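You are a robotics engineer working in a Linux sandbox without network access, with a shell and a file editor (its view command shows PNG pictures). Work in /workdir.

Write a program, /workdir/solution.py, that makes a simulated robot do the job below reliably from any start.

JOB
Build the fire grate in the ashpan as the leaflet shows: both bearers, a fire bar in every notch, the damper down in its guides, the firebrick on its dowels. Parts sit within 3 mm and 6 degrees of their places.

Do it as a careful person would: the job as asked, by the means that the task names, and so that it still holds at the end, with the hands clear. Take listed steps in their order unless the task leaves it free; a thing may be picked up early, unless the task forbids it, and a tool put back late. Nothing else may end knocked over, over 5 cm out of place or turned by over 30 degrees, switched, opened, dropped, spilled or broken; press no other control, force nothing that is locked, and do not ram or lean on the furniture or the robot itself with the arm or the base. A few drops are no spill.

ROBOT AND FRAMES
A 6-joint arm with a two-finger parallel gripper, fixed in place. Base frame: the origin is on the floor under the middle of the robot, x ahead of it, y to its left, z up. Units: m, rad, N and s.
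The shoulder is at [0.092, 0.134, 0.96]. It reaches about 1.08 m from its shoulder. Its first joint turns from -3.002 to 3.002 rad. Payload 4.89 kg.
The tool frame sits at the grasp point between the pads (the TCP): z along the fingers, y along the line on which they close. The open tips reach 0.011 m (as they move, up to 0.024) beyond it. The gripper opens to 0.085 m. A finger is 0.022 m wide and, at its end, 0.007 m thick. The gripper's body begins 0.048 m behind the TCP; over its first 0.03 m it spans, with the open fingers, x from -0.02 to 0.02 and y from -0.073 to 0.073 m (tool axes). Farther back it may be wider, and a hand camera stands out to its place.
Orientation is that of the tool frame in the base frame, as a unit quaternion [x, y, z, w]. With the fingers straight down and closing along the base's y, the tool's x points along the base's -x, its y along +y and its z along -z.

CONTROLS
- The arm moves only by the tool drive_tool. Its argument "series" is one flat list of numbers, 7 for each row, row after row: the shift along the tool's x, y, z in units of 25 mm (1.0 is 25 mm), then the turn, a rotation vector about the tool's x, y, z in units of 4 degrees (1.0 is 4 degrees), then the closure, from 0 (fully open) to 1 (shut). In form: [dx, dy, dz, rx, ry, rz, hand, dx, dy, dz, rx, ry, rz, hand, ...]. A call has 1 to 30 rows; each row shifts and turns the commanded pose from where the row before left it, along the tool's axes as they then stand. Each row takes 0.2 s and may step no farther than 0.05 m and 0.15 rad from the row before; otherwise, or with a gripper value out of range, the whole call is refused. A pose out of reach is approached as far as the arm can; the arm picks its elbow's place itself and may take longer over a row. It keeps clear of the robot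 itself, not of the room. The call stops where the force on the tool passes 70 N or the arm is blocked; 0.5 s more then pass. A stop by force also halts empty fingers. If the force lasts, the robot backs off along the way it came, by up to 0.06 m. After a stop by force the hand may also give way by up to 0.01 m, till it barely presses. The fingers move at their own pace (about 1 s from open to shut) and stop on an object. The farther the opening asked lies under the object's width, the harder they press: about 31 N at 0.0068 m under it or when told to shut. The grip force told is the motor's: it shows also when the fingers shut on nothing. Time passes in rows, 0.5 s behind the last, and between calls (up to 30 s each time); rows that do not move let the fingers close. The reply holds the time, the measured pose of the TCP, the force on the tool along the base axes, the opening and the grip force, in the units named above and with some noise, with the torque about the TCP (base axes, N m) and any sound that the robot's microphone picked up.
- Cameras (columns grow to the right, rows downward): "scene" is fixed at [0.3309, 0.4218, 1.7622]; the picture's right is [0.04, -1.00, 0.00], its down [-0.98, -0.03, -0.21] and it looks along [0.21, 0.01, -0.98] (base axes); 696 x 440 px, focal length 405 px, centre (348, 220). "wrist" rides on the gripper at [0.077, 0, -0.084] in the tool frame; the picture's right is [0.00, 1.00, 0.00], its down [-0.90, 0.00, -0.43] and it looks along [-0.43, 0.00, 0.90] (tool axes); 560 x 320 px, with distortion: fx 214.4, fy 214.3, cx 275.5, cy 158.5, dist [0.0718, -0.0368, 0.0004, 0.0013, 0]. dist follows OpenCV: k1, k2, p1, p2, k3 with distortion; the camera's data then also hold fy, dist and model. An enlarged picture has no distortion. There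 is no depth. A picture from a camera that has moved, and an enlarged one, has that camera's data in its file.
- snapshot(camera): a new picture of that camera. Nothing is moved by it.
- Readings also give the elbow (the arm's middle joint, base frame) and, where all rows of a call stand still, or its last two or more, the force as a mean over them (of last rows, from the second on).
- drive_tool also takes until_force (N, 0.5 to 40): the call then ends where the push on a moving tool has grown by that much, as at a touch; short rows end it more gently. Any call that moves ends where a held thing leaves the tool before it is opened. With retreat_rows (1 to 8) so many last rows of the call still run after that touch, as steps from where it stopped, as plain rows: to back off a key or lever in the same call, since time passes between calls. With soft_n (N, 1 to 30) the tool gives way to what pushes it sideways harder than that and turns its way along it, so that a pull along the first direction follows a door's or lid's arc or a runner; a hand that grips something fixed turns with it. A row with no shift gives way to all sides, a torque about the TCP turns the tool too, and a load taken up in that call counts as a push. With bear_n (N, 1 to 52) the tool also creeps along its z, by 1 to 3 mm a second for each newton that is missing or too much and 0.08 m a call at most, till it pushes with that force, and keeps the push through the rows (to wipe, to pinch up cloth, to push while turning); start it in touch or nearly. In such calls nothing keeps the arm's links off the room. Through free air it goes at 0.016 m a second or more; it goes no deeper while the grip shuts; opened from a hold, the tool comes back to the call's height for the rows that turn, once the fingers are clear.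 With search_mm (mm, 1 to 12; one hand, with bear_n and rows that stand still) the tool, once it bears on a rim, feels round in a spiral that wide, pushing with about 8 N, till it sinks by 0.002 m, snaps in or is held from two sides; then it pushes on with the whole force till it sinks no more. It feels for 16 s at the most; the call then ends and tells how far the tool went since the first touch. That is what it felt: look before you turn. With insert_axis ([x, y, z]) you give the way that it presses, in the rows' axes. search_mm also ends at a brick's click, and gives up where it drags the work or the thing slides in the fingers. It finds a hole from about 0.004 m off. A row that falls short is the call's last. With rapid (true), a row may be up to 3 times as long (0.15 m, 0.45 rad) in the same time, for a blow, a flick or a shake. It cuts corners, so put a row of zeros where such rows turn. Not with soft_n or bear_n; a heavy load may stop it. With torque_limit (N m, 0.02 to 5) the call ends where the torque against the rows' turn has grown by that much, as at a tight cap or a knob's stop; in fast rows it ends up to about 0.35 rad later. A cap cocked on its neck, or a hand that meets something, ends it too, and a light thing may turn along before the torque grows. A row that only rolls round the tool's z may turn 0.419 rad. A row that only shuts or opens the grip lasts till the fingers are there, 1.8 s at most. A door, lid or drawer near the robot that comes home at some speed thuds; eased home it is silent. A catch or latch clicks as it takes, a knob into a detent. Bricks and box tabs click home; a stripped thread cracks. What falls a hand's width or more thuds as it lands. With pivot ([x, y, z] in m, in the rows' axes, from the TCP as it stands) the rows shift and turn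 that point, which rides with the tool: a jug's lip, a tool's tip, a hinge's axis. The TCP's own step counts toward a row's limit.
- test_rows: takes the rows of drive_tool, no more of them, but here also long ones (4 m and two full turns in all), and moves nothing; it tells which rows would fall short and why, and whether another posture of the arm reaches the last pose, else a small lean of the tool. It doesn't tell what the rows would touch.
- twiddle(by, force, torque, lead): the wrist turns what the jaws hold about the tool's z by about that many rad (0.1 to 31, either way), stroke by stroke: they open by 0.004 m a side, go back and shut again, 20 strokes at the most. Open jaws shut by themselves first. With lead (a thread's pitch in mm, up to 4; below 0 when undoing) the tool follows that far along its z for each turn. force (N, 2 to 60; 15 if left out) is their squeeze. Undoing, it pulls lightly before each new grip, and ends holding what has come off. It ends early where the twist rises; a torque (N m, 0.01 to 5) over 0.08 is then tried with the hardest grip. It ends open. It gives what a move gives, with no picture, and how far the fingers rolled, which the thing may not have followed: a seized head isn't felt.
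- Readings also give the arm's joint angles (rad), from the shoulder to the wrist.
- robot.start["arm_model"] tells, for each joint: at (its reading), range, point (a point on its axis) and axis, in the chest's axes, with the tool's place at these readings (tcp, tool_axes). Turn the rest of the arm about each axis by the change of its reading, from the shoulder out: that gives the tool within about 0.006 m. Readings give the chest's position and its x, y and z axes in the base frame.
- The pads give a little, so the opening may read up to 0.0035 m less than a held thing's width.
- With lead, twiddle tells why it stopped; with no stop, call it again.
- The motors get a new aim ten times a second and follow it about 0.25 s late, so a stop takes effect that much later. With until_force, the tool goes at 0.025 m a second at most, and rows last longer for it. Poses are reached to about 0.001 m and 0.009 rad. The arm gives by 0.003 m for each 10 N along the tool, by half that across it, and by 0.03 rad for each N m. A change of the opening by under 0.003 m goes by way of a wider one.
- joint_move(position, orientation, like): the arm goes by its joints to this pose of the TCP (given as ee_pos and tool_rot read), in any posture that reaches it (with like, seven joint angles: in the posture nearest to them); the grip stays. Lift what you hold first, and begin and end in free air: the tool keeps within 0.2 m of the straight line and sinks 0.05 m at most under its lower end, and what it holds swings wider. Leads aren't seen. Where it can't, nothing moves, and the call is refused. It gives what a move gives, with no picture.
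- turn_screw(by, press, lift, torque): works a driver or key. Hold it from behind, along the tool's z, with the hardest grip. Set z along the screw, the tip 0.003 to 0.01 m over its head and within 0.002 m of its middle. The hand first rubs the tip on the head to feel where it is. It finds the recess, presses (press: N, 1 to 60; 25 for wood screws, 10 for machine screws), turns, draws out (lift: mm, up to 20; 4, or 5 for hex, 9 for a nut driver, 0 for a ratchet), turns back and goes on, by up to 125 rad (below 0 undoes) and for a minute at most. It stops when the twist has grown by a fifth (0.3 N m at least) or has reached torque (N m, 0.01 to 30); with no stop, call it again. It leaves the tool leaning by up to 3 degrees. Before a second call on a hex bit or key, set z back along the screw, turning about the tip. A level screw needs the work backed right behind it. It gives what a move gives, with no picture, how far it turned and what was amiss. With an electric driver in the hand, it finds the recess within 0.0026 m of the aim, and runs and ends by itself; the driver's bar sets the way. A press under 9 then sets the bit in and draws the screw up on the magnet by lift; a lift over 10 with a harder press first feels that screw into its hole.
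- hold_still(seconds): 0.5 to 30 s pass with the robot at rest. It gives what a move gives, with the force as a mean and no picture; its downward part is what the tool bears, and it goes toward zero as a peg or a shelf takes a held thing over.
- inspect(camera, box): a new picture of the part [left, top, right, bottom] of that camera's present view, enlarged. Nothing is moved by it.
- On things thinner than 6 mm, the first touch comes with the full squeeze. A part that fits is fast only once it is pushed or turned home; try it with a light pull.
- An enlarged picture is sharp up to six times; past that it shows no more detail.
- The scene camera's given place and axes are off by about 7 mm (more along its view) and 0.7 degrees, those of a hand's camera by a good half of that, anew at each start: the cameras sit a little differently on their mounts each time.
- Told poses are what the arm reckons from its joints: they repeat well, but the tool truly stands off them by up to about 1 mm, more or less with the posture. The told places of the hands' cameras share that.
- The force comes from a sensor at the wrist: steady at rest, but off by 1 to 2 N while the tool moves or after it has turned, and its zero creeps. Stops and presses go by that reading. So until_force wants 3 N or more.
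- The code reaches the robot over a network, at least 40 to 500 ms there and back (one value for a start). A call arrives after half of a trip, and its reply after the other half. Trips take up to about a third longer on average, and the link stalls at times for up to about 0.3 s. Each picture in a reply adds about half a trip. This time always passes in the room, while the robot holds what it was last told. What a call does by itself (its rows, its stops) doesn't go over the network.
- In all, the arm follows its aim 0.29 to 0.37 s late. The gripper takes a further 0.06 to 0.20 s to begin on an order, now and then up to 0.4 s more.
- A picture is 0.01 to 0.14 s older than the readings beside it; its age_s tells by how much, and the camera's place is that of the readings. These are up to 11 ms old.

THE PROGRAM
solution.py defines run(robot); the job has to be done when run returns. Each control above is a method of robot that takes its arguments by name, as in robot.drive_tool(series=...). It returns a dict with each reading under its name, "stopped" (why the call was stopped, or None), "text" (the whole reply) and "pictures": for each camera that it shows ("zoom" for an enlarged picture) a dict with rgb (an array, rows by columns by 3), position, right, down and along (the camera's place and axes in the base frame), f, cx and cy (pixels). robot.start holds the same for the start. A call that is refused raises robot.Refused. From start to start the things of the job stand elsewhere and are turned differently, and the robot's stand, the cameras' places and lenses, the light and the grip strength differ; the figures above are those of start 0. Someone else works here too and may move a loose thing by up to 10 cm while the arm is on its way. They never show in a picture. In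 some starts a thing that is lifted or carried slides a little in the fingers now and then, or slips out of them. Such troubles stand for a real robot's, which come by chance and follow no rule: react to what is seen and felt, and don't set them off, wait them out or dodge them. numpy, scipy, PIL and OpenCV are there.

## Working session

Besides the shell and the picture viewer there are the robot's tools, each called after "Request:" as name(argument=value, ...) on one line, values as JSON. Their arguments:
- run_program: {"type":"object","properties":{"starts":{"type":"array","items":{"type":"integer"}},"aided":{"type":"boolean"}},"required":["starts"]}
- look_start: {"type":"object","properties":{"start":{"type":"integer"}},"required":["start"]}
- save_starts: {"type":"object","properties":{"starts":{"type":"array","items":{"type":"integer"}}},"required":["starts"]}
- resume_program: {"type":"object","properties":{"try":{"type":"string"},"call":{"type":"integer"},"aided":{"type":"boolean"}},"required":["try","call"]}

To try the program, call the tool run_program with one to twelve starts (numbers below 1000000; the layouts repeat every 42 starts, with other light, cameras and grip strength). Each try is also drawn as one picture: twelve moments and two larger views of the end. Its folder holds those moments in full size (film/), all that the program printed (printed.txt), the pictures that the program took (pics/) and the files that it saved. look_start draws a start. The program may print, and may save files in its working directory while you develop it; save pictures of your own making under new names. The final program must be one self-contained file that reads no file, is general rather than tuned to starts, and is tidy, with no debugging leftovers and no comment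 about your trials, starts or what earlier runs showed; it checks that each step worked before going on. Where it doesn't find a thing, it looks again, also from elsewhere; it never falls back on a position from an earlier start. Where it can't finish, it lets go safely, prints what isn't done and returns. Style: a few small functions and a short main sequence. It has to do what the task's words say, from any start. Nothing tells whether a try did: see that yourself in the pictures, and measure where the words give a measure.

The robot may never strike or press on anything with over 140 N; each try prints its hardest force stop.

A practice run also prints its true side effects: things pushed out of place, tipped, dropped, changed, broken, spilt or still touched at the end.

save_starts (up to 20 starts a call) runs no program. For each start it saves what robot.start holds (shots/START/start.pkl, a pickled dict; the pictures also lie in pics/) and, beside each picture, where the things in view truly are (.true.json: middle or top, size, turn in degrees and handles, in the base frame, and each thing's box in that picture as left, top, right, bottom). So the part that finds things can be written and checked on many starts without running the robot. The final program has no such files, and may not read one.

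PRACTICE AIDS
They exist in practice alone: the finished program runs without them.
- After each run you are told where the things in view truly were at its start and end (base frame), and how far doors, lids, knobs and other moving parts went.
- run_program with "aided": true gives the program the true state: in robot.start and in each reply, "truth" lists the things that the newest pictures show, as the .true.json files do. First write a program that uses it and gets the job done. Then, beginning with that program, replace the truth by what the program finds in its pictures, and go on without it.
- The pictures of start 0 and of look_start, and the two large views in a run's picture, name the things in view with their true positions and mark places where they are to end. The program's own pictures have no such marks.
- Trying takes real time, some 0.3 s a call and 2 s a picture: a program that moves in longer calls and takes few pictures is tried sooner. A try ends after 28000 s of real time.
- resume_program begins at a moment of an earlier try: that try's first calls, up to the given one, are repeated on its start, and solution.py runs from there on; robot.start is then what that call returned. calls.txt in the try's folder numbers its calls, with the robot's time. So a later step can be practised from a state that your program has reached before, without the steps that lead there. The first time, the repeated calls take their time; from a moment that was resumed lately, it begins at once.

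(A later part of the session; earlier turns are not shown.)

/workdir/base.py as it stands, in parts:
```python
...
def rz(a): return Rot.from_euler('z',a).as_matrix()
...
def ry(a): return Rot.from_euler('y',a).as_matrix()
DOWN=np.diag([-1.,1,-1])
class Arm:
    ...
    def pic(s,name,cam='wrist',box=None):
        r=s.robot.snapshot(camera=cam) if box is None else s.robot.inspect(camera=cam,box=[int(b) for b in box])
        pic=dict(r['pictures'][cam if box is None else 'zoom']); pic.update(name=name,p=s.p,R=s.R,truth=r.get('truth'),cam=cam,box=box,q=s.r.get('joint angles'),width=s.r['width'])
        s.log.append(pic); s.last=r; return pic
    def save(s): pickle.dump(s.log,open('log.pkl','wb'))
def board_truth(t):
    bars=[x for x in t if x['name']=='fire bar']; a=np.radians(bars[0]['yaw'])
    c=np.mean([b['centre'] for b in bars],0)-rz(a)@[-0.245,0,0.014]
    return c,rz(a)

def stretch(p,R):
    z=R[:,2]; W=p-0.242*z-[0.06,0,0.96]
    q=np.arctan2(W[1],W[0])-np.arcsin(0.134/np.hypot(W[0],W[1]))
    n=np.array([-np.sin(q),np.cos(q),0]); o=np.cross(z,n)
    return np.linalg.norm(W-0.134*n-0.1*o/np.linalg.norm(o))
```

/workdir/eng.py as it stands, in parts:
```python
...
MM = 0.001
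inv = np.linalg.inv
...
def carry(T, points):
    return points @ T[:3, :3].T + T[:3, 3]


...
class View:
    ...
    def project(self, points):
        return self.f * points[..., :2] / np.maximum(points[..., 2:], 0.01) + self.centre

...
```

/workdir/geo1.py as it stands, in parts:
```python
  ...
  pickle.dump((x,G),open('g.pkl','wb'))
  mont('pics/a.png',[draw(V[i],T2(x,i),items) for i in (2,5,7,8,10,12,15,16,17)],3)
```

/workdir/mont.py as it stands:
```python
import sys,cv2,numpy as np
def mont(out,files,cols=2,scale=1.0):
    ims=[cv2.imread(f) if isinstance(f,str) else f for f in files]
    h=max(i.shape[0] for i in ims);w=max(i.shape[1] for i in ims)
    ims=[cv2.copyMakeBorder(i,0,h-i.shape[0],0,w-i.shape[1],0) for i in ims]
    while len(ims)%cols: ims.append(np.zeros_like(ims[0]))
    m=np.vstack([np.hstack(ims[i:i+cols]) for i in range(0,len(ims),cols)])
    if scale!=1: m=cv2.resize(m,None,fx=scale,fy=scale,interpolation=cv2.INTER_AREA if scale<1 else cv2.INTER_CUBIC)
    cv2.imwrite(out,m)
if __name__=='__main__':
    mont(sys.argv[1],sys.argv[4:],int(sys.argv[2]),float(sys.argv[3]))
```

View /workdir/runs/008_start19/film.png

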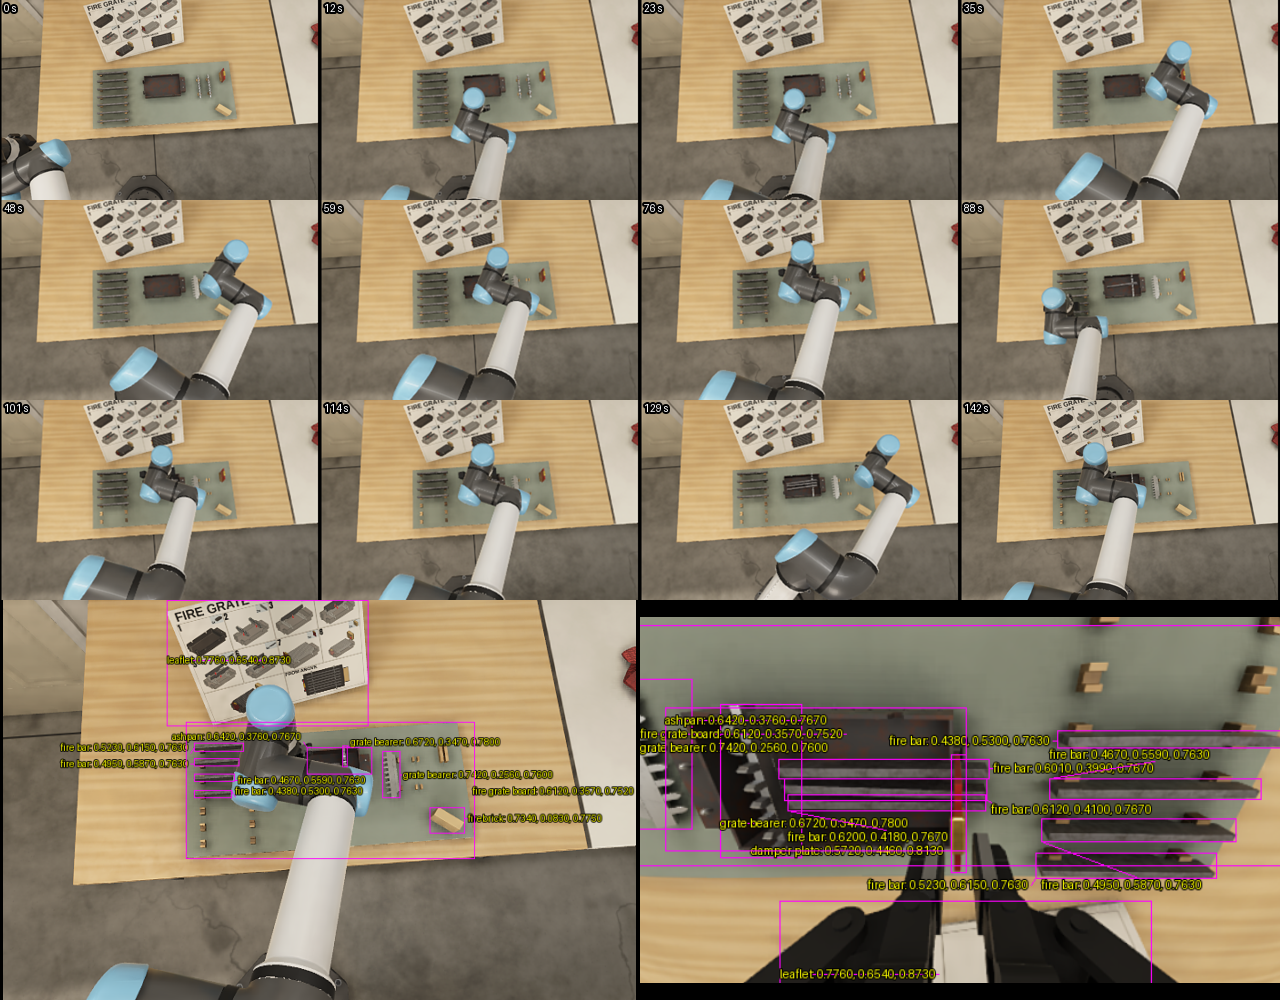

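```bash
cd /workdir; cat base.py > solution.py; cat >> solution.py <<'E'
def run(robot):
    a=Arm(robot); c,B=board_truth(robot.start['truth']); t0=time.time()
    uv=B.T@c; uv[0]=0.03+0.05*round((uv[0]-0.03)/0.05); uv[1]=0.035+0.05*round((uv[1]-0.035)/0.05); uv[2]=0.749; c=B@uv
    W=lambda x,y,z:c+B@np.array([x,y,z])/1000
    cl=lambda w:1-w/85
    f=open('dbg.txt','w')
    def go(*p,**k):
        r=a.go(*p,**k)
        if r['stopped'] and 'as much as was asked' not in r['stopped']: print('STOP',now[0],r['time'],(B.T@(a.p-c)*1000).round(0),r['stopped'],r['text'].split('\n')[-2:] if 'sound' in r['text'] else ''); print(r['text'],file=f)
        return r
    def servo(p,R):
        for i in range(5):
            e=p-a.p; w=Rot.from_matrix(R@a.R.T).as_rotvec()
            print('   servo',(B.T@e*1000).round(1),np.degrees(B.T@w).round(2),file=f)
            if np.linalg.norm(e[:2])<0.0003 and np.linalg.norm(w)<0.003: break
            go(a.cp+0.7*e,Rot.from_rotvec(0.7*w).as_matrix()@a.cR)
    def truth(name,p):
        T=robot.snapshot(camera='wrist')['truth']
        t=min((t for t in T if name in t['name']),key=lambda t:np.linalg.norm(t['centre']-p))
        return (B.T@(t['centre']-p)*1000).round(1),t['yaw'],t['tilt']
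    now=['']
    def job(name,src,dst,yaw,top,depth,foot,wd):
        now[0]=f'{name}{src}'
        R=B@rz(np.radians(yaw))@DOWN
        if stretch(W(*src,120),R)>0.812: return True
        go(W(*src,120),R,grip=cl(24)); go(W(*src,top-depth+24+10)); servo(W(*src,top-depth+24+10),R); go(a.cp-[0,0,0.01],until_force=5); go(grip=1)
        go(W(*src,top-depth+24+20),step=0.01); go(W(*src,120)); go(W(*dst,120)); z=foot+top-depth+24
        if a.r['width']<0.002: return False
        h=34 if name=='damper' else 24
        go(W(*dst,z+h)); servo(W(*dst,z+h),R)
        if a.r['width']<0.002: return False
        t=truth(name,W(*dst,foot+top/2+h)); print(now[0],'held',t,file=f)
        if np.linalg.norm(t[0])>1.8 or t[2]>0: print('slide',now[0],t)
        go(a.cp-[0,0,(h+1)/1000],step=0.003,until_force=6); print('  down',(B.T@(a.p-W(*dst,z))*1000).round(1),file=f)
        go(grip=cl(wd+5)); go(W(*dst,120),R)
        return True
    go(W(-40,-90,150),B@rz(np.pi/2)@DOWN)
    J=[('bearer',(180,20),(-50,35),90,33,20,14.5,6),('bearer',(230,20),(50,35),90,33,20,14.5,6)]+[('bar',(-245,-120+40*i),(0,35+13*k),0,28,8,26.5,7) for i,k in enumerate((0,1,-1,2,-2,3,-3))]+[('damper',(300,65),(-90.6,35),90,64,12,3.5,8)]
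    for j in J:
        if not job(*j): break
    print('real',round(time.time()-t0)); f.close()
E
```

```text
(no output)
```

Request:
run_program(starts=[2,5,8,11,14,16], aided=true)

```text
start 2: the program ran to its end; ended at 287 s after 202 calls; force stops 0; side effects: none; picture: runs/009_start2/film.png
truly, at the start (base frame, m): grate bearer middle [0.753, 0.244, 0.765], turned -45.0 degrees; grate bearer middle [0.788, 0.209, 0.765], turned -45.0 degrees; fire bar middle [0.354, 0.445, 0.763], turned -45.0 degrees; fire bar middle [0.382, 0.474, 0.763], turned -45.0 degrees; fire bar middle [0.41, 0.502, 0.763], turned -45.0 degrees; fire bar middle [0.438, 0.53, 0.763], turned -45.0 degrees; fire bar middle [0.467, 0.559, 0.763], turned -45.0 degrees; fire bar middle [0.495, 0.587, 0.763], turned -45.0 degrees; fire bar middle [0.523, 0.615, 0.763], turned -45.0 degrees; damper plate middle [0.87, 0.191, 0.781], turned -45.0 degrees; firebrick middle [0.561, 0.214, 0.775], turned -19.0 degrees; fire grate board middle [0.612, 0.357, 0.752], turned -45.0 degrees; ashpan middle [0.642, 0.376, 0.767], turned -45.0 degrees
truly, at the end (base frame, m): grate bearer middle [0.6, 0.417, 0.78], turned -45.0 degrees; grate bearer middle [0.672, 0.346, 0.78], turned -45.0 degrees; fire bar middle [0.635, 0.382, 0.791], turned -45.0 degrees; fire bar middle [0.645, 0.391, 0.791], turned -45.0 degrees; fire bar middle [0.626, 0.373, 0.791], turned -45.0 degrees; fire bar middle [0.654, 0.4, 0.791], turned -45.0 degrees; fire bar middle [0.618, 0.363, 0.791], turned -45.0 degrees; fire bar middle [0.663, 0.41, 0.791], turned -45.0 degrees; fire bar middle [0.608, 0.354, 0.791], turned -45.0 degrees; damper plate middle [0.589, 0.427, 0.807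], turned 130.0 degrees; firebrick middle [0.561, 0.214, 0.775], turned -19.0 degrees; fire grate board middle [0.612, 0.357, 0.752], turned -45.0 degrees; ashpan middle [0.642, 0.376, 0.767], turned -45.0 degrees; leaflet middle [0.884, 0.57, 0.873], turned -43.0 degrees
slide bearer(230, 20) (array([ 0.5, -0.2,  0. ]), -45.0, 1)
slide bar(-245, -120) (array([-0.4, -0.2,  0.5]), -45.0, 1)
slide bar(-245, -80) (array([-0.4, -0.4,  0.5]), -45.0, 1)
slide bar(-245, -40) (array([-1.1, -0.6,  0.5]), -45.0, 1)
slide bar(-245, 0) (array([-0.4,  0.7,  0.5]), -45.0, 1)
slide bar(-245, 40) (array([ 0.3, -0.3,  0.5]), -45.0, 1)
slide bar(-245, 120) (array([-0.4, -0.8,  0.5]), -45.0, 1)
STOP damper(300, 65) 281.9 [-91.  34. 114.] stopped in row 1: the held thing left the tool; the commanded pose is now the measured one 
real 297

start 5: the program ran to its end; ended at 266 s after 213 calls; force stops 0; side effects: none; picture: runs/009_start5/film.png
truly, at the start (base frame, m): grate bearer middle [0.753, 0.244, 0.765], turned -45.0 degrees; grate bearer middle [0.788, 0.209, 0.765], turned -45.0 degrees; fire bar middle [0.354, 0.445, 0.763], turned -45.0 degrees; fire bar middle [0.382, 0.474, 0.763], turned -45.0 degrees; fire bar middle [0.41, 0.502, 0.763], turned -45.0 degrees; fire bar middle [0.438, 0.53, 0.763], turned -45.0 degrees; fire bar middle [0.467, 0.559, 0.763], turned -45.0 degrees; fire bar middle [0.495, 0.587, 0.763], turned -45.0 degrees; fire bar middle [0.523, 0.615, 0.763], turned -45.0 degrees; damper plate middle [0.87, 0.191, 0.781], turned -45.0 degrees; firebrick middle [0.634, 0.214, 0.775], turned 55.0 degrees
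truly, at the end (base frame, m): grate bearer middle [0.6, 0.417, 0.78], turned -45.0 degrees; grate bearer middle [0.671, 0.346, 0.78], turned -45.0 degrees; fire bar middle [0.635, 0.382, 0.791], turned -45.0 degrees; fire bar middle [0.645, 0.392, 0.791], turned -45.0 degrees; fire bar middle [0.626, 0.373, 0.791], turned -45.0 degrees; fire bar middle [0.654, 0.401, 0.791], turned -45.0 degrees; fire bar middle [0.618, 0.364, 0.791], turned -45.0 degrees; fire bar middle [0.663, 0.41, 0.791], turned -45.0 degrees; fire bar middle [0.609, 0.354, 0.791], turned -45.0 degrees; damper plate middle [0.592, 0.435, 0.807], turned 103.0 degrees; firebrick middle [0.634, 0.214, 0.775], turned 55.0 degrees; fire grate board middle [0.612, 0.357, 0.752], turned -45.0 degrees; ashpan middle [0.642, 0.376, 0.767], turned -45.0 degrees; leaflet middle [0.828, 0.597, 0.873], turned -33.0 degrees
slide bar(-245, -120) (array([-1.1,  0.5,  1.5]), -45.0, 0)
slide bar(-245, -80) (array([0.3, 0.3, 0.5]), -45.0, 1)
slide bar(-245, -40) (array([-0.4,  0.1,  0.5]), -45.0, 1)
slide bar(-245, 40) (array([-0.4,  0.4,  0.5]), -45.0, 1)
slide bar(-245, 80) (array([-0.4, -1. ,  0.5]), -45.0, 1)
slide bar(-245, 120) (array([ 0.3, -0.1, -0.5]), -45.0, 1)
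STOP damper(300, 65) 260.7 [-92.  35. 113.] stopped in row 1: the held thing left the tool; the commanded pose is now the measured one 
real 284

start 8: the program ran to its end; ended at 249 s after 217 calls; force stops 0; side effects: none; picture: runs/009_start8/film.png
truly, at the start (base frame, m): grate bearer middle [0.824, 0.173, 0.765], turned -45.0 degrees; grate bearer middle [0.859, 0.138, 0.765], turned -45.0 degrees; fire bar middle [0.424, 0.375, 0.763], turned -45.0 degrees; fire bar middle [0.453, 0.403, 0.763], turned -45.0 degrees; fire bar middle [0.481, 0.431, 0.763], turned -45.0 degrees; fire bar middle [0.509, 0.46, 0.763], turned -45.0 degrees; fire bar middle [0.537, 0.488, 0.763], turned -45.0 degrees; fire bar middle [0.566, 0.516, 0.763], turned -45.0 degrees; fire bar middle [0.594, 0.544, 0.763], turned -45.0 degrees; damper plate middle [0.94, 0.12, 0.781], turned -45.0 degrees; firebrick middle [0.887, 0.044, 0.775], turned 56.0 degrees
truly, at the end (base frame, m): grate bearer middle [0.672, 0.347, 0.78], turned -45.0 degrees; grate bearer middle [0.743, 0.275, 0.78], turned -45.0 degrees; fire bar middle [0.706, 0.312, 0.791], turned -45.0 degrees; fire bar middle [0.715, 0.321, 0.791], turned -45.0 degrees; fire bar middle [0.697, 0.302, 0.791], turned -45.0 degrees; fire bar middle [0.725, 0.33, 0.791], turned -45.0 degrees; fire bar middle [0.689, 0.292, 0.791], turned -45.0 degrees; fire bar middle [0.734, 0.34, 0.791], turned -46.0 degrees; fire bar middle [0.68, 0.283, 0.791], turned -45.0 degrees; damper plate middle [0.658, 0.359, 0.807], turned 127.0 degrees; firebrick middle [0.887, 0.044, 0.775], turned 56.0 degrees; fire grate board middle [0.682, 0.286, 0.752], turned -45.0 degrees; ashpan middle [0.713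, 0.305, 0.767], turned -45.0 degrees; leaflet middle [0.943, 0.493, 0.873], turned -49.0 degrees
slide bar(-245, -80) (array([ 0.7, -1.1,  0.5]), -45.0, 1)
slide bar(-245, -40) (array([-0.7, -0.6,  0.5]), -45.0, 1)
slide bar(-245, 0) (array([-0.7, -0. ,  0.5]), -45.0, 1)
slide bar(-245, 40) (array([ 0.7, -0.3,  0.5]), -45.0, 1)
slide bar(-245, 80) (array([-0.7, -0.3,  0.5]), -45.0, 1)
slide bar(-245, 120) (array([ 0.7, -0.1,  0.5]), -45.0, 2)
STOP damper(300, 65) 244.4 [-92.  34. 113.] stopped in row 1: the held thing left the tool; the commanded pose is now the measured one 
STOP damper(300, 65) 245.2 [-91.  34. 113.] stopped in row 1: the held thing left the tool; the commanded pose is now the measured one 
real 262

start 11: the program ran to its end; ended at 247 s after 213 calls; force stops 0; side effects: none; picture: runs/009_start11/film.png
truly, at the start (base frame, m): grate bearer middle [0.788, 0.209, 0.765], turned -45.0 degrees; grate bearer middle [0.824, 0.173, 0.765], turned -45.0 degrees; fire bar middle [0.389, 0.41, 0.763], turned -45.0 degrees; fire bar middle [0.417, 0.438, 0.763], turned -45.0 degrees; fire bar middle [0.445, 0.467, 0.763], turned -45.0 degrees; fire bar middle [0.474, 0.495, 0.763], turned -45.0 degrees; fire bar middle [0.502, 0.523, 0.763], turned -45.0 degrees; fire bar middle [0.53, 0.552, 0.763], turned -45.0 degrees; fire bar middle [0.559, 0.58, 0.763], turned -45.0 degrees; damper plate middle [0.905, 0.156, 0.781], turned -45.0 degrees; firebrick middle [0.991, 0.114, 0.766], turned -111.0 degrees; fire grate board middle [0.647, 0.322, 0.752], turned -45.0 degrees; ashpan middle [0.677, 0.341, 0.767], turned -45.0 degrees
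truly, at the end (base frame, m): grate bearer middle [0.636, 0.382, 0.78], turned -45.0 degrees; grate bearer middle [0.707, 0.311, 0.78], turned -45.0 degrees; fire bar middle [0.671, 0.346, 0.791], turned -45.0 degrees; fire bar middle [0.681, 0.355, 0.791], turned -45.0 degrees; fire bar middle [0.662, 0.336, 0.791], turned -45.0 degrees; fire bar middle [0.69, 0.364, 0.791], turned -45.0 degrees; fire bar middle [0.653, 0.327, 0.791], turned -45.0 degrees; fire bar middle [0.699, 0.374, 0.791], turned -45.0 degrees; fire bar middle [0.644, 0.318, 0.791], turned -45.0 degrees; damper plate middle [0.626, 0.392, 0.807], turned 123.0 degrees; firebrick middle [0.991, 0.114, 0.766], turned -111.0 degrees; fire grate board middle [0.647, 0.322, 0.752], turned -45.0 degrees; ashpan middle [0.677, 0.341, 0.767], turned -45.0 degrees; leaflet middle [0.826, 0.582, 0.873], turned -58.0 degrees
slide bar(-245, -120) (array([ 0.5, -0.2, -0.5]), -45.0, 1)
slide bar(-245, -80) (array([0.5, 1. , 0.5]), -45.0, 1)
slide bar(-245, 0) (array([-0.2, -0. ,  0.5]), -45.0, 1)
slide bar(-245, 40) (array([-0.2, -0.3,  0.5]), -45.0, 1)
slide bar(-245, 80) (array([-0.2, -0.3,  0.5]), -45.0, 1)
slide bar(-245, 120) (array([ 0.5,  0.7, -0.5]), -45.0, 1)
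STOP damper(300, 65) 242.7 [-92.  34. 110.] stopped in row 1: the held thing left the tool; the commanded pose is now the measured one 
real 251

start 14: the program ran to its end; ended at 327 s after 211 calls; force stops 0; side effects: none; picture: runs/009_start14/film.png
truly, at the start (base frame, m): grate bearer middle [0.824, 0.173, 0.765], turned -45.0 degrees; grate bearer middle [0.859, 0.138, 0.765], turned -45.0 degrees; fire bar middle [0.424, 0.375, 0.763], turned -45.0 degrees; fire bar middle [0.453, 0.403, 0.763], turned -45.0 degrees; fire bar middle [0.481, 0.431, 0.763], turned -45.0 degrees; fire bar middle [0.509, 0.46, 0.763], turned -45.0 degrees; fire bar middle [0.537, 0.488, 0.763], turned -45.0 degrees; fire bar middle [0.566, 0.516, 0.763], turned -45.0 degrees; fire bar middle [0.594, 0.544, 0.763], turned -45.0 degrees; damper plate middle [0.94, 0.12, 0.781], turned -45.0 degrees; firebrick middle [0.996, 0.169, 0.775], turned 73.0 degrees
truly, at the end (base frame, m): grate bearer middle [0.671, 0.346, 0.78], turned -45.0 degrees; grate bearer middle [0.742, 0.275, 0.78], turned -45.0 degrees; fire bar middle [0.707, 0.31, 0.791], turned -45.0 degrees; fire bar middle [0.715, 0.321, 0.791], turned -45.0 degrees; fire bar middle [0.698, 0.302, 0.791], turned -45.0 degrees; fire bar middle [0.724, 0.33, 0.791], turned -45.0 degrees; fire bar middle [0.688, 0.292, 0.791], turned -45.0 degrees; fire bar middle [0.733, 0.339, 0.791], turned -45.0 degrees; fire bar middle [0.678, 0.283, 0.791], turned -45.0 degrees; damper plate middle [0.711, 0.314, 0.808], turned -44.0 degrees; firebrick middle [0.996, 0.169, 0.775], turned 73.0 degrees; ashpan middle [0.713, 0.306, 0.767], turned -45.0 degrees; fire grate board middle [0.682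, 0.286, 0.752], turned -45.0 degrees; leaflet middle [0.908, 0.542, 0.873], turned -49.0 degrees
slide bar(-245, -120) (array([-0.7, -0.9,  1.5]), -45.0, 1)
slide bar(-245, -80) (array([ 0.7, -1.1,  0.5]), -45.0, 1)
slide bar(-245, 40) (array([ 0. , -1. ,  0.5]), -45.0, 1)
slide bar(-245, 80) (array([ 0. , -1. ,  0.5]), -45.0, 1)
STOP damper(300, 65) 326.9 [-58.  37. 120.] stopped in row 10: the held thing left the tool; the commanded pose is now the measured one 
real 325

start 16: the program ran to its end; ended at 252 s after 212 calls; force stops 0; side effects: none; picture: runs/009_start16/film.png
truly, at the start (base frame, m): grate bearer middle [0.824, 0.244, 0.765], turned -45.0 degrees; grate bearer middle [0.859, 0.209, 0.765], turned -45.0 degrees; fire bar middle [0.424, 0.445, 0.763], turned -45.0 degrees; fire bar middle [0.453, 0.474, 0.763], turned -45.0 degrees; fire bar middle [0.481, 0.502, 0.763], turned -45.0 degrees; fire bar middle [0.509, 0.53, 0.763], turned -45.0 degrees; fire bar middle [0.537, 0.559, 0.763], turned -45.0 degrees; fire bar middle [0.566, 0.587, 0.763], turned -45.0 degrees; fire bar middle [0.594, 0.615, 0.763], turned -45.0 degrees; damper plate middle [0.94, 0.191, 0.781], turned -45.0 degrees; firebrick middle [0.755, 0.076, 0.775], turned -25.0 degrees
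truly, at the end (base frame, m): grate bearer middle [0.672, 0.418, 0.78], turned -45.0 degrees; grate bearer middle [0.742, 0.347, 0.78], turned -45.0 degrees; fire bar middle [0.707, 0.382, 0.791], turned -45.0 degrees; fire bar middle [0.716, 0.391, 0.791], turned -45.0 degrees; fire bar middle [0.697, 0.373, 0.791], turned -45.0 degrees; fire bar middle [0.725, 0.401, 0.791], turned -45.0 degrees; fire bar middle [0.689, 0.363, 0.791], turned -45.0 degrees; fire bar middle [0.734, 0.41, 0.791], turned -45.0 degrees; fire bar middle [0.68, 0.354, 0.791], turned -45.0 degrees; damper plate middle [0.662, 0.427, 0.807], turned 111.0 degrees; firebrick middle [0.755, 0.076, 0.775], turned -25.0 degrees; fire grate board middle [0.682, 0.357, 0.752], turned -45.0 degrees; ashpan middle [0.713, 0.376, 0.767], turned -45.0 degrees; leaflet middle [0.962, 0.477, 0.873], turned -45.0 degrees
slide bearer(230, 20) (array([  0. ,  -0.7, -15. ]), -45.0, 1)
slide bar(-245, -120) (array([-0.2,  0. ,  0.5]), -45.0, 1)
slide bar(-245, -80) (array([-0.9,  0.5,  0.5]), -45.0, 1)
slide bar(-245, 40) (array([1.2, 0.6, 1.5]), -45.0, 1)
slide bar(-245, 80) (array([ 0.5, -0.1, -0.5]), -45.0, 1)
slide bar(-245, 120) (array([0.5, 0.1, 0.5]), -45.0, 1)
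STOP damper(300, 65) 247.8 [-92.  35. 114.] stopped in row 1: the held thing left the tool; the commanded pose is now the measured one 
real 272
```

```bash
cd /workdir; head -50 runs/*_start5/dbg.txt
```

```text
   servo [-0.1  0.3  0.2] [ 0.04  0.11 -0.03]
   servo [0.  0.4 0. ] [ 0.04  0.11 -0.03]
   servo [0.  0.4 0. ] [ 0.04  0.11 -0.03]
   servo [-0.4 -0.6  0. ] [-0.03 -0.36 -0.03]
   servo [ 1.1 -0.1  0. ] [ 0.04  0.11 -0.03]
   servo [ 0.4 -0.2  0.2] [-0.09 -0.21 -0.03]
   servo [ 0.4 -0.   0.3] [ 0.02 -0.26 -0.03]
   servo [-0.5  0.  -0.5] [ 0.13  0.32 -0.03]
   servo [ 0.5 -0.2  0. ] [ 0.13  0.32 -0.03]
   servo [-0.  -0.   0.7] [ 0.06 -0.15 -0.03]
bearer(180, 20) held (array([-1.3, -0.2,  0. ]), -45.0, 0)
  down [ 0.4 -0.4  0. ]
   servo [0.1 0.4 0.3] [ 0.02 -0.26 -0.03]
   servo [0.2 0.4 0.4] [ 0.13  0.32 -0.03]
   servo [ 0.  -0.7  0.2] [ 0.02 -0.26 -0.03]
   servo [ 0.  -0.6  0.4] [ 0.02 -0.26 -0.03]
   servo [ 0.   0.6 -0.7] [ 0.13  0.32 -0.03]
   servo [-0.2  0.5  0.1] [-0.19 -0.17 -0.03]
   servo [-0.2  0.4  0.3] [-0.19 -0.17 -0.03]
   servo [ 0.3 -0.7  0.5] [-0.08  0.41 -0.03]
   servo [ 0.4  0.2 -0.7] [ 0.32 -0.13 -0.03]
   servo [ 0.5  0.2 -0.2] [ 0.26  0.02 -0.03]
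bearer(230, 20) held (array([-0.2,  0.5, -1. ]), -45.0, 0)
  down [0.5 0.7 0.7]
   servo [ 0.5 -0.9  0.3] [-0.13  0.32  0.18]
   servo [ 0.5 -0.6  0.5] [-0.17 -0.19  0.18]
   servo [-0.2  0.6 -0.7] [ 0.24 -0.27  0.18]
   servo [-0.6 -0.6  0.1] [ 0.02  0.26 -0.23]
   servo [0.6 0.4 0. ] [-0.04  0.11 -0.23]
   servo [0.1 0.9 0.1] [-0.04  0.11  0.28]
   servo [-0.1 -0.   0.4] [-0.04  0.11  0.28]
   servo [ 0.  -0.  -0.5] [-0.08 -0.41 -0.23]
   servo [-0.2  0.   0.4] [-0.04  0.11 -0.23]
   servo [-0.1 -0.  -0.1] [-0.04  0.11 -0.23]
bar(-245, -120) held (array([-1.1,  0.5,  1.5]), -45.0, 0)
  down [-0.6  0.5  0.7]
   servo [ 1.  -1.2  0.4] [0.06 0.15 0.28]
   servo [0.1 0.4 0.4] [-0.04  0.11  0.28]
   servo [-0.   0.4  0.3] [-0.04  0.11 -0.23]
   servo [-0.   0.4  0.3] [-0.04  0.11 -0.23]
   servo [-0.2 -0.6 -0.5] [-0.12 -0.3   0.18]
   servo [-0.   0.7  0.2] [ 0.26 -0.02  0.13]
   servo [ 0.  -0.3  0.4] [ 0.26 -0.02  0.13]
   servo [ 0.  -0.5 -0.1] [-0.3   0.12 -0.33]
   servo [ 0.  -0.3  0.3] [-0.3   0.12  0.18]
   servo [0.2 0.8 0. ] [ 0.15 -0.06  0.18]
bar(-245, -80) held (array([0.3, 0.3, 0.5]), -45.0, 1)
  down [0.2 0.4 4.2]
   servo [ 0.2  1.1 -0.1] [-0.19  0.17 -0.44]
   servo [0.1 0.5 0.1] [-0.34 -0.39  0.13]
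```

```bash
cd /workdir; python3 -c "
import pickle
from mont import mont
L=pickle.load(open('runs/008_start19/log.pkl','rb'))
print([t for t in L[-1]['truth'] if t['name']=='leaflet'])
mont('pics/b.png',[L[i]['rgb'][:318,:560,::-1] for i in (3,5,6,15)],2)
"
cat base.py > solution.py; cat >> solution.py <<'E'
def run(robot):
    a=Arm(robot); c,B=board_truth(robot.start['truth'])
    s=robot.start['pictures']['scene']
    def zoomscene(name,p,z=5):
        d=p-s['position']; u=s['f']*(d@s['right'])/(d@s['along'])+s['cx']; v=s['f']*(d@s['down'])/(d@s['along'])+s['cy']
        u=np.clip(u,348/z,696-348/z); v=np.clip(v,220/z,440-220/z)
        return a.pic(name,'scene',[u-348/z,v-220/z,u+348/z,v+220/z])
    br=np.array([t for t in robot.start['truth'] if t['name']=='firebrick'][0]['centre'])
    zoomscene('brick',br,6)
    R=B@rz(np.pi/2)@DOWN@ry(-0.3)
    a.go(br+B@[0,-0.13,0.17],R); a.pic('brickw',box=[206,110,346,190])
    try: r=robot.inspect(camera='wrist',box=[0,0,560,320]); print(r['text'],{k:v for k,v in r['pictures']['zoom'].items() if k!='rgb'})
    except Exception as e: print(e)
    try: r=robot.inspect(camera='wrist',box=[-20.5,10,160,300]); print(r['text'],r['pictures']['zoom']['rgb'].shape,{k:v for k,v in r['pictures']['zoom'].items() if k!='rgb'})
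    except Exception as e: print(e)
    print(robot.test_rows(series=[-20,0,0,0,0,0,0,20,0,0,0,0,0,0]))
    p=c+B@[0.15,-0.1,0.25]
    for name,roll,g in (('side',90,0.92),('side',90,0),('front',180,0),('front',180,0.75)):
        y=s['position']-(p-B[:,0]*0.1); y/=np.linalg.norm(y); z=B[:,0]-y*(y@B[:,0]); z/=np.linalg.norm(z)
        R=np.column_stack([np.cross(-y,z),-y,z])
        if roll==180: R=np.column_stack([y,np.cross(z,y),z])
        a.go(p,R,grip=g); print(a.err,a.r['joint angles'],a.r['stopped']); zoomscene(name,p-0.13*z,1.8)
    a.save()
E
```

```text
[{'name': 'leaflet', 'centre': [0.776, 0.654, 0.873], 'size': [0.42, 0.193, 0.265], 'yaw': -33.0, 'tilt': 0, 'foot_top_z': [0.74, 1.005]}]
```

Request:
run_program(starts=[20], aided=true)

```text
start 20: the program ran to its end; ended at 15 s after 14 calls; force stops 2, the hardest at 175 N; side effects: none; picture: runs/010_start20/film.png
truly, at the start (base frame, m): grate bearer middle [0.859, 0.35, 0.765], turned -45.0 degrees; grate bearer middle [0.894, 0.315, 0.765], turned -45.0 degrees; fire bar middle [0.46, 0.552, 0.763], turned -45.0 degrees; fire bar middle [0.488, 0.58, 0.763], turned -45.0 degrees; fire bar middle [0.516, 0.608, 0.763], turned -45.0 degrees; fire bar middle [0.544, 0.636, 0.763], turned -45.0 degrees; fire bar middle [0.573, 0.665, 0.763], turned -45.0 degrees; fire bar middle [0.601, 0.693, 0.763], turned -45.0 degrees; fire bar middle [0.629, 0.721, 0.763], turned -45.0 degrees; damper plate middle [0.976, 0.297, 0.781], turned -45.0 degrees; firebrick middle [0.998, 0.45, 0.751], turned -149.0 degrees; fire grate board middle [0.718, 0.463, 0.752], turned -45.0 degrees
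truly, at the end (base frame, m): grate bearer middle [0.859, 0.35, 0.765], turned -45.0 degrees; grate bearer middle [0.894, 0.315, 0.765], turned -45.0 degrees; fire bar middle [0.46, 0.552, 0.763], turned -45.0 degrees; fire bar middle [0.488, 0.58, 0.763], turned -45.0 degrees; fire bar middle [0.516, 0.608, 0.763], turned -45.0 degrees; fire bar middle [0.544, 0.636, 0.763], turned -45.0 degrees; fire bar middle [0.573, 0.665, 0.763], turned -45.0 degrees; fire bar middle [0.601, 0.693, 0.763], turned -45.0 degrees; fire bar middle [0.629, 0.721, 0.763], turned -45.0 degrees; damper plate middle [0.976, 0.297, 0.781], turned -45.0 degrees; firebrick middle [0.998, 0.45, 0.751], turned -149.0 degrees; ashpan middle [0.748, 0.482, 0.767], turned -45.0 degrees; fire grate board middle [0.718, 0.463, 0.752], turned -45.0 degrees
45.0, 'tilt': 0, 'foot_top_z': [0.749, 0.782]}, {'name': 'fire bar', 'centre': [0.46, 0.552, 0.763], 'size': [0.152, 0.007, 0.028], 'yaw': -45.0, 'tilt': 0, 'foot_top_z': [0.749, 0.777]}, {'name': 'fire bar', 'centre': [0.488, 0.58, 0.763], 'size': [0.152, 0.007, 0.028], 'yaw': -45.0, 'tilt': 0, 'foot_top_z': [0.749, 0.777]}, {'name': 'fire bar', 'centre': [0.516, 0.608, 0.763], 'size': [0.152, 0.007, 0.028], 'yaw': -45.0, 'tilt': 0, 'foot_top_z': [0.749, 0.777]}, {'name': 'fire bar', 'centre': [0.544, 0.636, 0.763], 'size': [0.152, 0.007, 0.028], 'yaw': -45.0, 'tilt': 0, 'foot_top_z': [0.749, 0.777]}, {'name': 'fire bar', 'centre': [0.573, 0.665, 0.763], 'size': [0.152, 0.007, 0.028], 'yaw': -45.0, 'tilt': 0, 'foot_top_z': [0.749, 0.777]}, {'name': 'fire bar', 'centre': [0.601, 0.693, 0.763], 'size': [0.152, 0.007, 0.028], 'yaw': -45.0, 'tilt': 0, 'foot_top_z': [0.749, 0.777]}, {'name': 'fire bar', 'centre': [0.629, 0.721, 0.763], 'size': [0.152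, 0.007, 0.028], 'yaw': -45.0, 'tilt': 0, 'foot_top_z': [0.749, 0.777]}, {'name': 'damper plate', 'centre': [0.976, 0.297, 0.781], 'size': [0.008, 0.056, 0.064], 'yaw': -45.0, 'tilt': 0, 'foot_top_z': [0.749, 0.813]}, {'name': 'firebrick', 'centre': [0.998, 0.45, 0.751], 'size': [0.022, 0.068, 0.052], 'yaw': -149.0, 'tilt': 90, 'foot_top_z': [0.74, 0.762]}, {'name': 'ashpan', 'centre': [0.748, 0.482, 0.767], 'size': [0.208, 0.108, 0.037], 'yaw': -45.0, 'tilt': 0, 'foot_top_z': [0.749, 0.786]}, {'name': 'fire grate board', 'centre': [0.718, 0.463, 0.752], 'size': [0.7, 0.3, 0.025], 'yaw': -45.0, 'tilt': 0, 'foot_top_z': [0.74, 0.765]}, {'name': 'leaflet', 'centre': [0.876, 0.741, 0.873], 'size': [0.42, 0.193, 0.265], 'yaw': -33.0, 'tilt': 0, 'foot_top_z': [0.74, 1.005]}], 'pictures': {}}
(array([ 8.5,  3.8, -4.8]), array([3.86, 3.5 , 1.29])) [0.522, 1.033, 0.0, 1.264, 3.597, 2.847, -1.162] None
(array([  9.9, -14.1,  28.3]), array([ 4.58, -2.7 , -8.01])) [0.511, 1.1, 0.0, 1.072, 3.625, 3.007, -1.223] stopped in row 1: the force on the tool passed its limit at 175 N (the readings are from after the stop); the commanded pose is now the measured one
(array([ 41. , -20.1,  33.8]), array([ 65.41, -75.47,  -7.14])) [0.483, 1.152, 0.0, 0.939, 3.524, 3.007, -1.121] stopped in row 2: the force on the tool passed its limit at 139 N (the readings are from after the stop); the commanded pose is now the measured one
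(array([ 35.9, -17. ,  22.6]), array([ 65.19, -75.11,  -5.21])) [0.49, 1.204, 0.0, 0.88, 3.691, 2.995, -1.3] None
```

View /workdir/pics/b.png

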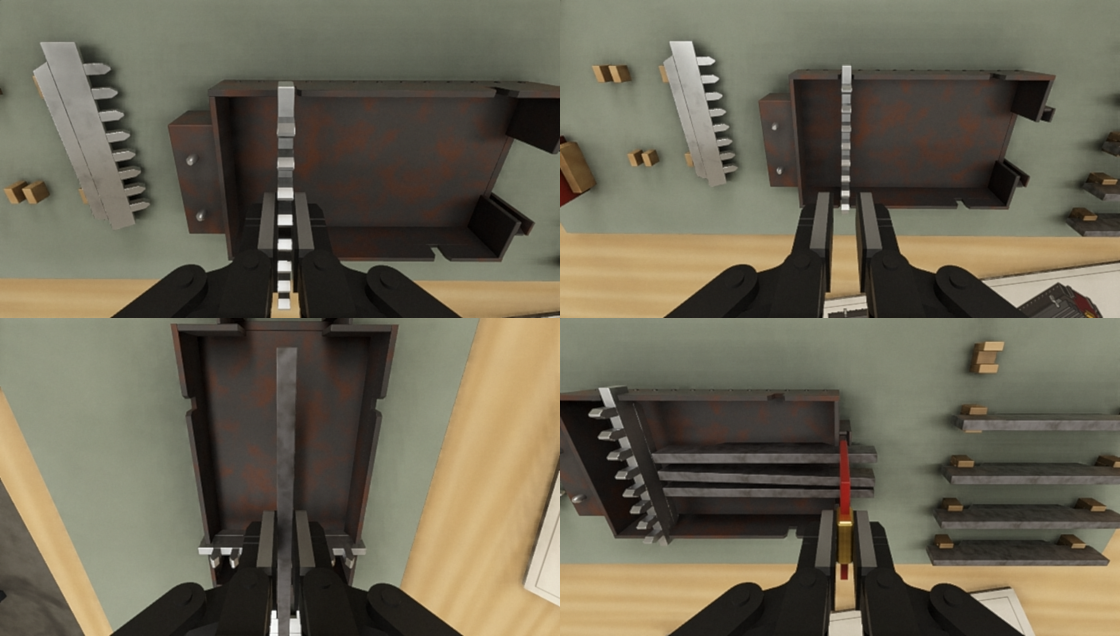

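```bash
cd /workdir; cut -c1-700 runs/010_start20/printed.txt | head -4; python3 -c "
import pickle
from mont import mont
L=pickle.load(open('runs/010_start20/log.pkl','rb'))
mont('pics/b.png',[L[i]['rgb'][:,:,::-1] for i in (0,1,2,3)],2)
"
```

```text
0.93 times; it has an f, cx and cy of its own {'position': array([0.8364, 0.2882, 0.9779]), 'right': array([-0.7067,  0.7075,  0.001 ]), 'down': array([0.5198, 0.5183, 0.6792]), 'along': array([ 0.4799,  0.4805, -0.734 ]), 'f': 200.2, 'cx': 274.2, 'cy': 157.5, 'age_s': 0.022}
-20.5 is not a number from 0 to 560
{'stopped': None, 'text': 'would fall short: row 1, 2 (row 1: joint 3 at its end (1 is at the shoulder); short by 0.442 m and 0.0 rad; another posture of the arm reaches the last pose)', 'would fall short': 'row 1, 2 (row 1: joint 3 at its end (1 is at the shoulder); short by 0.442 m and 0.0 rad; another posture of the arm reaches the last pose)', 'truth': [{'name': 'grate bearer', 'centre': [0.859, 0.35, 0.765], 'size': [0.006, 0.118, 0.033], 'yaw': -45.0, 'tilt': 0, 'foot_top_z': [0.749, 0.782]}, {'name': 'grate bearer', 'centre': [0.894, 0.315, 0.765], 'size': [0.006, 0.118, 0.033], 'yaw': -45.0, 'tilt': 0, 'foot_top_z': [0.749, 0.782]}, {'name': 'fire bar', 'centre': [0.46, 0.552, 0.763]
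(array([ 8.5,  3.8, -4.8]), array([3.86, 3.5 , 1.29])) [0.522, 1.033, 0.0, 1.264, 3.597, 2.847, -1.162] None
```

View /workdir/pics/b.png

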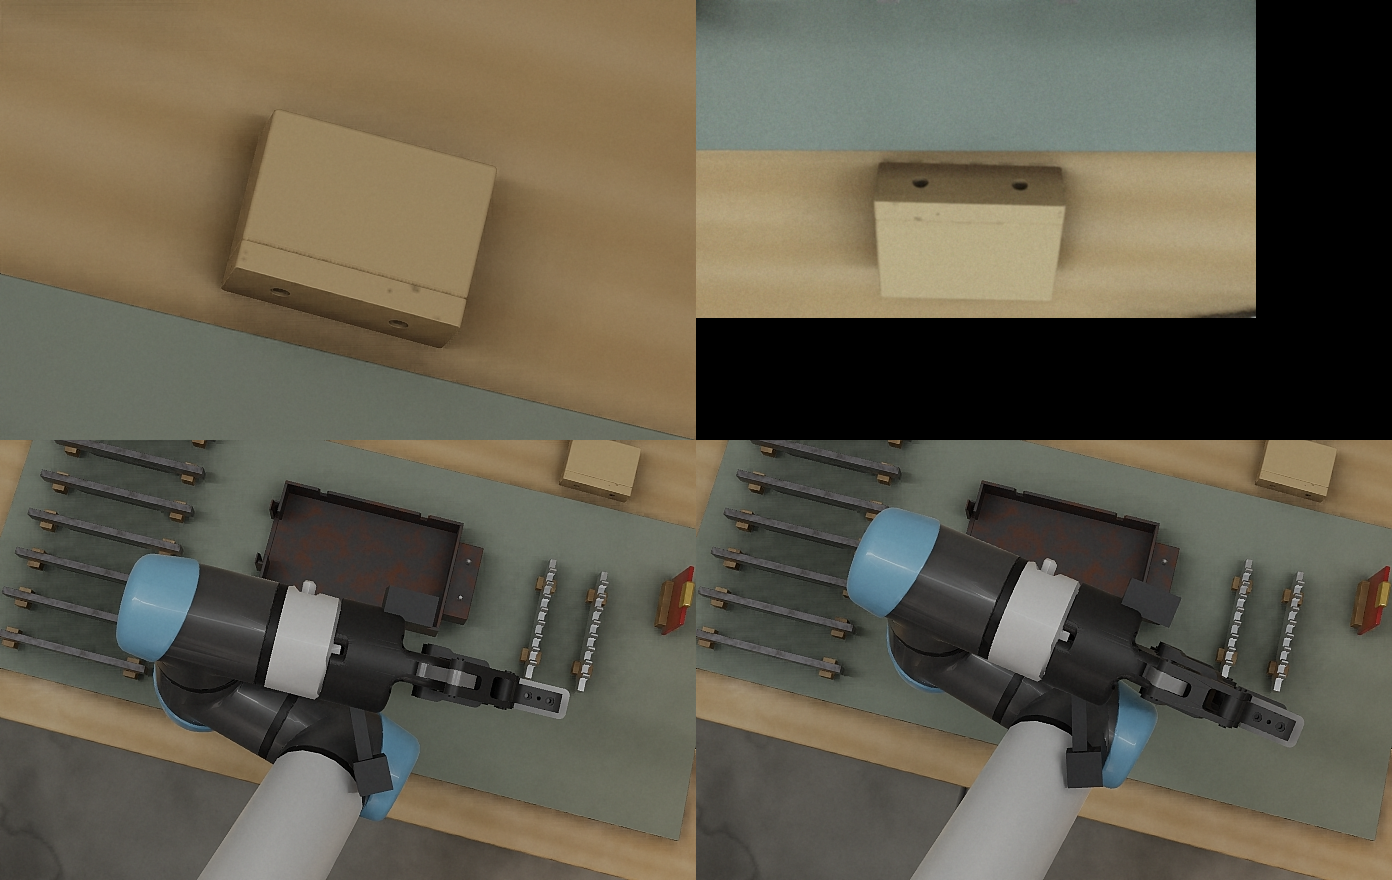

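```bash
cd /workdir; cat base.py > solution.py; cat >> solution.py <<'E'
def run(robot):
    a=Arm(robot); c,B=board_truth(robot.start['truth'])
    s=robot.start['pictures']['scene']
    def zoomscene(name,p,z=5):
        d=p-s['position']; u=s['f']*(d@s['right'])/(d@s['along'])+s['cx']; v=s['f']*(d@s['down'])/(d@s['along'])+s['cy']
        u=np.clip(u,348/z,696-348/z); v=np.clip(v,220/z,440-220/z)
        return a.pic(name,'scene',[u-348/z,v-220/z,u+348/z,v+220/z])
    p=c+B@[0.1,0.0,0.3]
    for name,roll,g in (('front',180,0),('front',180,0.75),('side',90,0.92)):
        y=s['position']-(p-B[:,1]*0.05); y/=np.linalg.norm(y); z=B[:,1]-y*(y@B[:,1]); z/=np.linalg.norm(z)
        R=np.column_stack([np.cross(-y,z),-y,z])
        if roll==180: R=np.column_stack([-y,np.cross(z,-y),z])
        a.go(p,R,grip=g); print(a.err,a.r['joint angles'],a.r['stopped'],a.r['width'])
        if a.r['stopped']: break
        zoomscene(name,p-0.08*z,2.2)
    a.save()
E
```

```text
(no output)
```

Request:
run_program(starts=[20], aided=true)

```text
start 20: the program ran to its end; ended at 10 s after 6 calls; force stops 0; side effects: none; picture: runs/011_start20/film.png
truly, at the start (base frame, m): grate bearer middle [0.859, 0.35, 0.765], turned -45.0 degrees; grate bearer middle [0.894, 0.315, 0.765], turned -45.0 degrees; fire bar middle [0.46, 0.552, 0.763], turned -45.0 degrees; fire bar middle [0.488, 0.58, 0.763], turned -45.0 degrees; fire bar middle [0.516, 0.608, 0.763], turned -45.0 degrees; fire bar middle [0.544, 0.636, 0.763], turned -45.0 degrees; fire bar middle [0.573, 0.665, 0.763], turned -45.0 degrees; fire bar middle [0.601, 0.693, 0.763], turned -45.0 degrees; fire bar middle [0.629, 0.721, 0.763], turned -45.0 degrees; damper plate middle [0.976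, 0.297, 0.781], turned -45.0 degrees; firebrick middle [0.998, 0.45, 0.751], turned -149.0 degrees; fire grate board middle [0.718, 0.463, 0.752], turned -45.0 degrees
truly, at the end (base frame, m): grate bearer middle [0.859, 0.35, 0.765], turned -45.0 degrees; grate bearer middle [0.894, 0.315, 0.765], turned -45.0 degrees; fire bar middle [0.46, 0.552, 0.763], turned -45.0 degrees; fire bar middle [0.488, 0.58, 0.763], turned -45.0 degrees; fire bar middle [0.516, 0.608, 0.763], turned -45.0 degrees; fire bar middle [0.544, 0.636, 0.763], turned -45.0 degrees; fire bar middle [0.573, 0.665, 0.763], turned -45.0 degrees; fire bar middle [0.601, 0.693, 0.763], turned -45.0 degrees; fire bar middle [0.629, 0.721, 0.763], turned -45.0 degrees; damper plate middle [0.976, 0.297, 0.781], turned -45.0 degrees; firebrick middle [0.998, 0.45, 0.751], turned -149.0 degrees; ashpan middle [0.748, 0.482, 0.767], turned -45.0 degrees; fire grate board middle [0.718, 0.463, 0.752], turned -45.0 degrees; leaflet middle [0.876, 0.741, 0.873], turned -33.0 degrees
(array([-0.4, -0.7,  0.6]), array([-0.03,  0.02, -0.04])) [0.152, 0.991, 0.0, 1.419, 4.25, 0.935, 0.077] None 0.0853
(array([-0.2, -0.4,  0.2]), array([ 0.18, -0.07, -0.03])) [0.152, 0.995, 0.0, 1.415, 4.253, 0.937, 0.079] None 0.0212
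(array([-0.6, -0.6, -0.3]), array([ 0.17,  0.  , -0.21])) [0.154, 0.995, 0.0, 1.417, 4.255, 0.941, -1.494] None 0.0064
```

```bash
cd /workdir; cat > t.py <<'E'
from eng import *
import pickle
from mont import mont
L=pickle.load(open('runs/011_start20/log.pkl','rb'));out=[]
for p in L:
    v=View(p);T=np.eye(4);T[:3,:3]=p['R'];T[:3,3]=p['p']
    a,z=np.meshgrid(np.arange(-110,120,.5),np.arange(50,-200,-.5))
    P=np.stack([a*0,a,z] if p['name']=='front' else [a,a*0,z],-1)*MM
    im=cv2.remap(v.rgb[:,:,::-1].copy(),v.project(carry(inv(v.told)@T,P)).astype(np.float32),None,1)
    im=(255*(im/255)**.55).astype(np.uint8)
    for k in range(-100,120,20): im[::4,(k+110)*2]=(0,255,255);cv2.putText(im,str(k),((k+110)*2-10,10),0,.35,(0,0,255))
    for k in range(40,-200,-20): im[(50-k)*2,::4]=(0,255,255);cv2.putText(im,str(k),(0,(50-k)*2),0,.35,(0,0,255))
    out.append(im)
mont('pics/a.png',out,3)
E
python3 t.py
```

```text
(no output)
```

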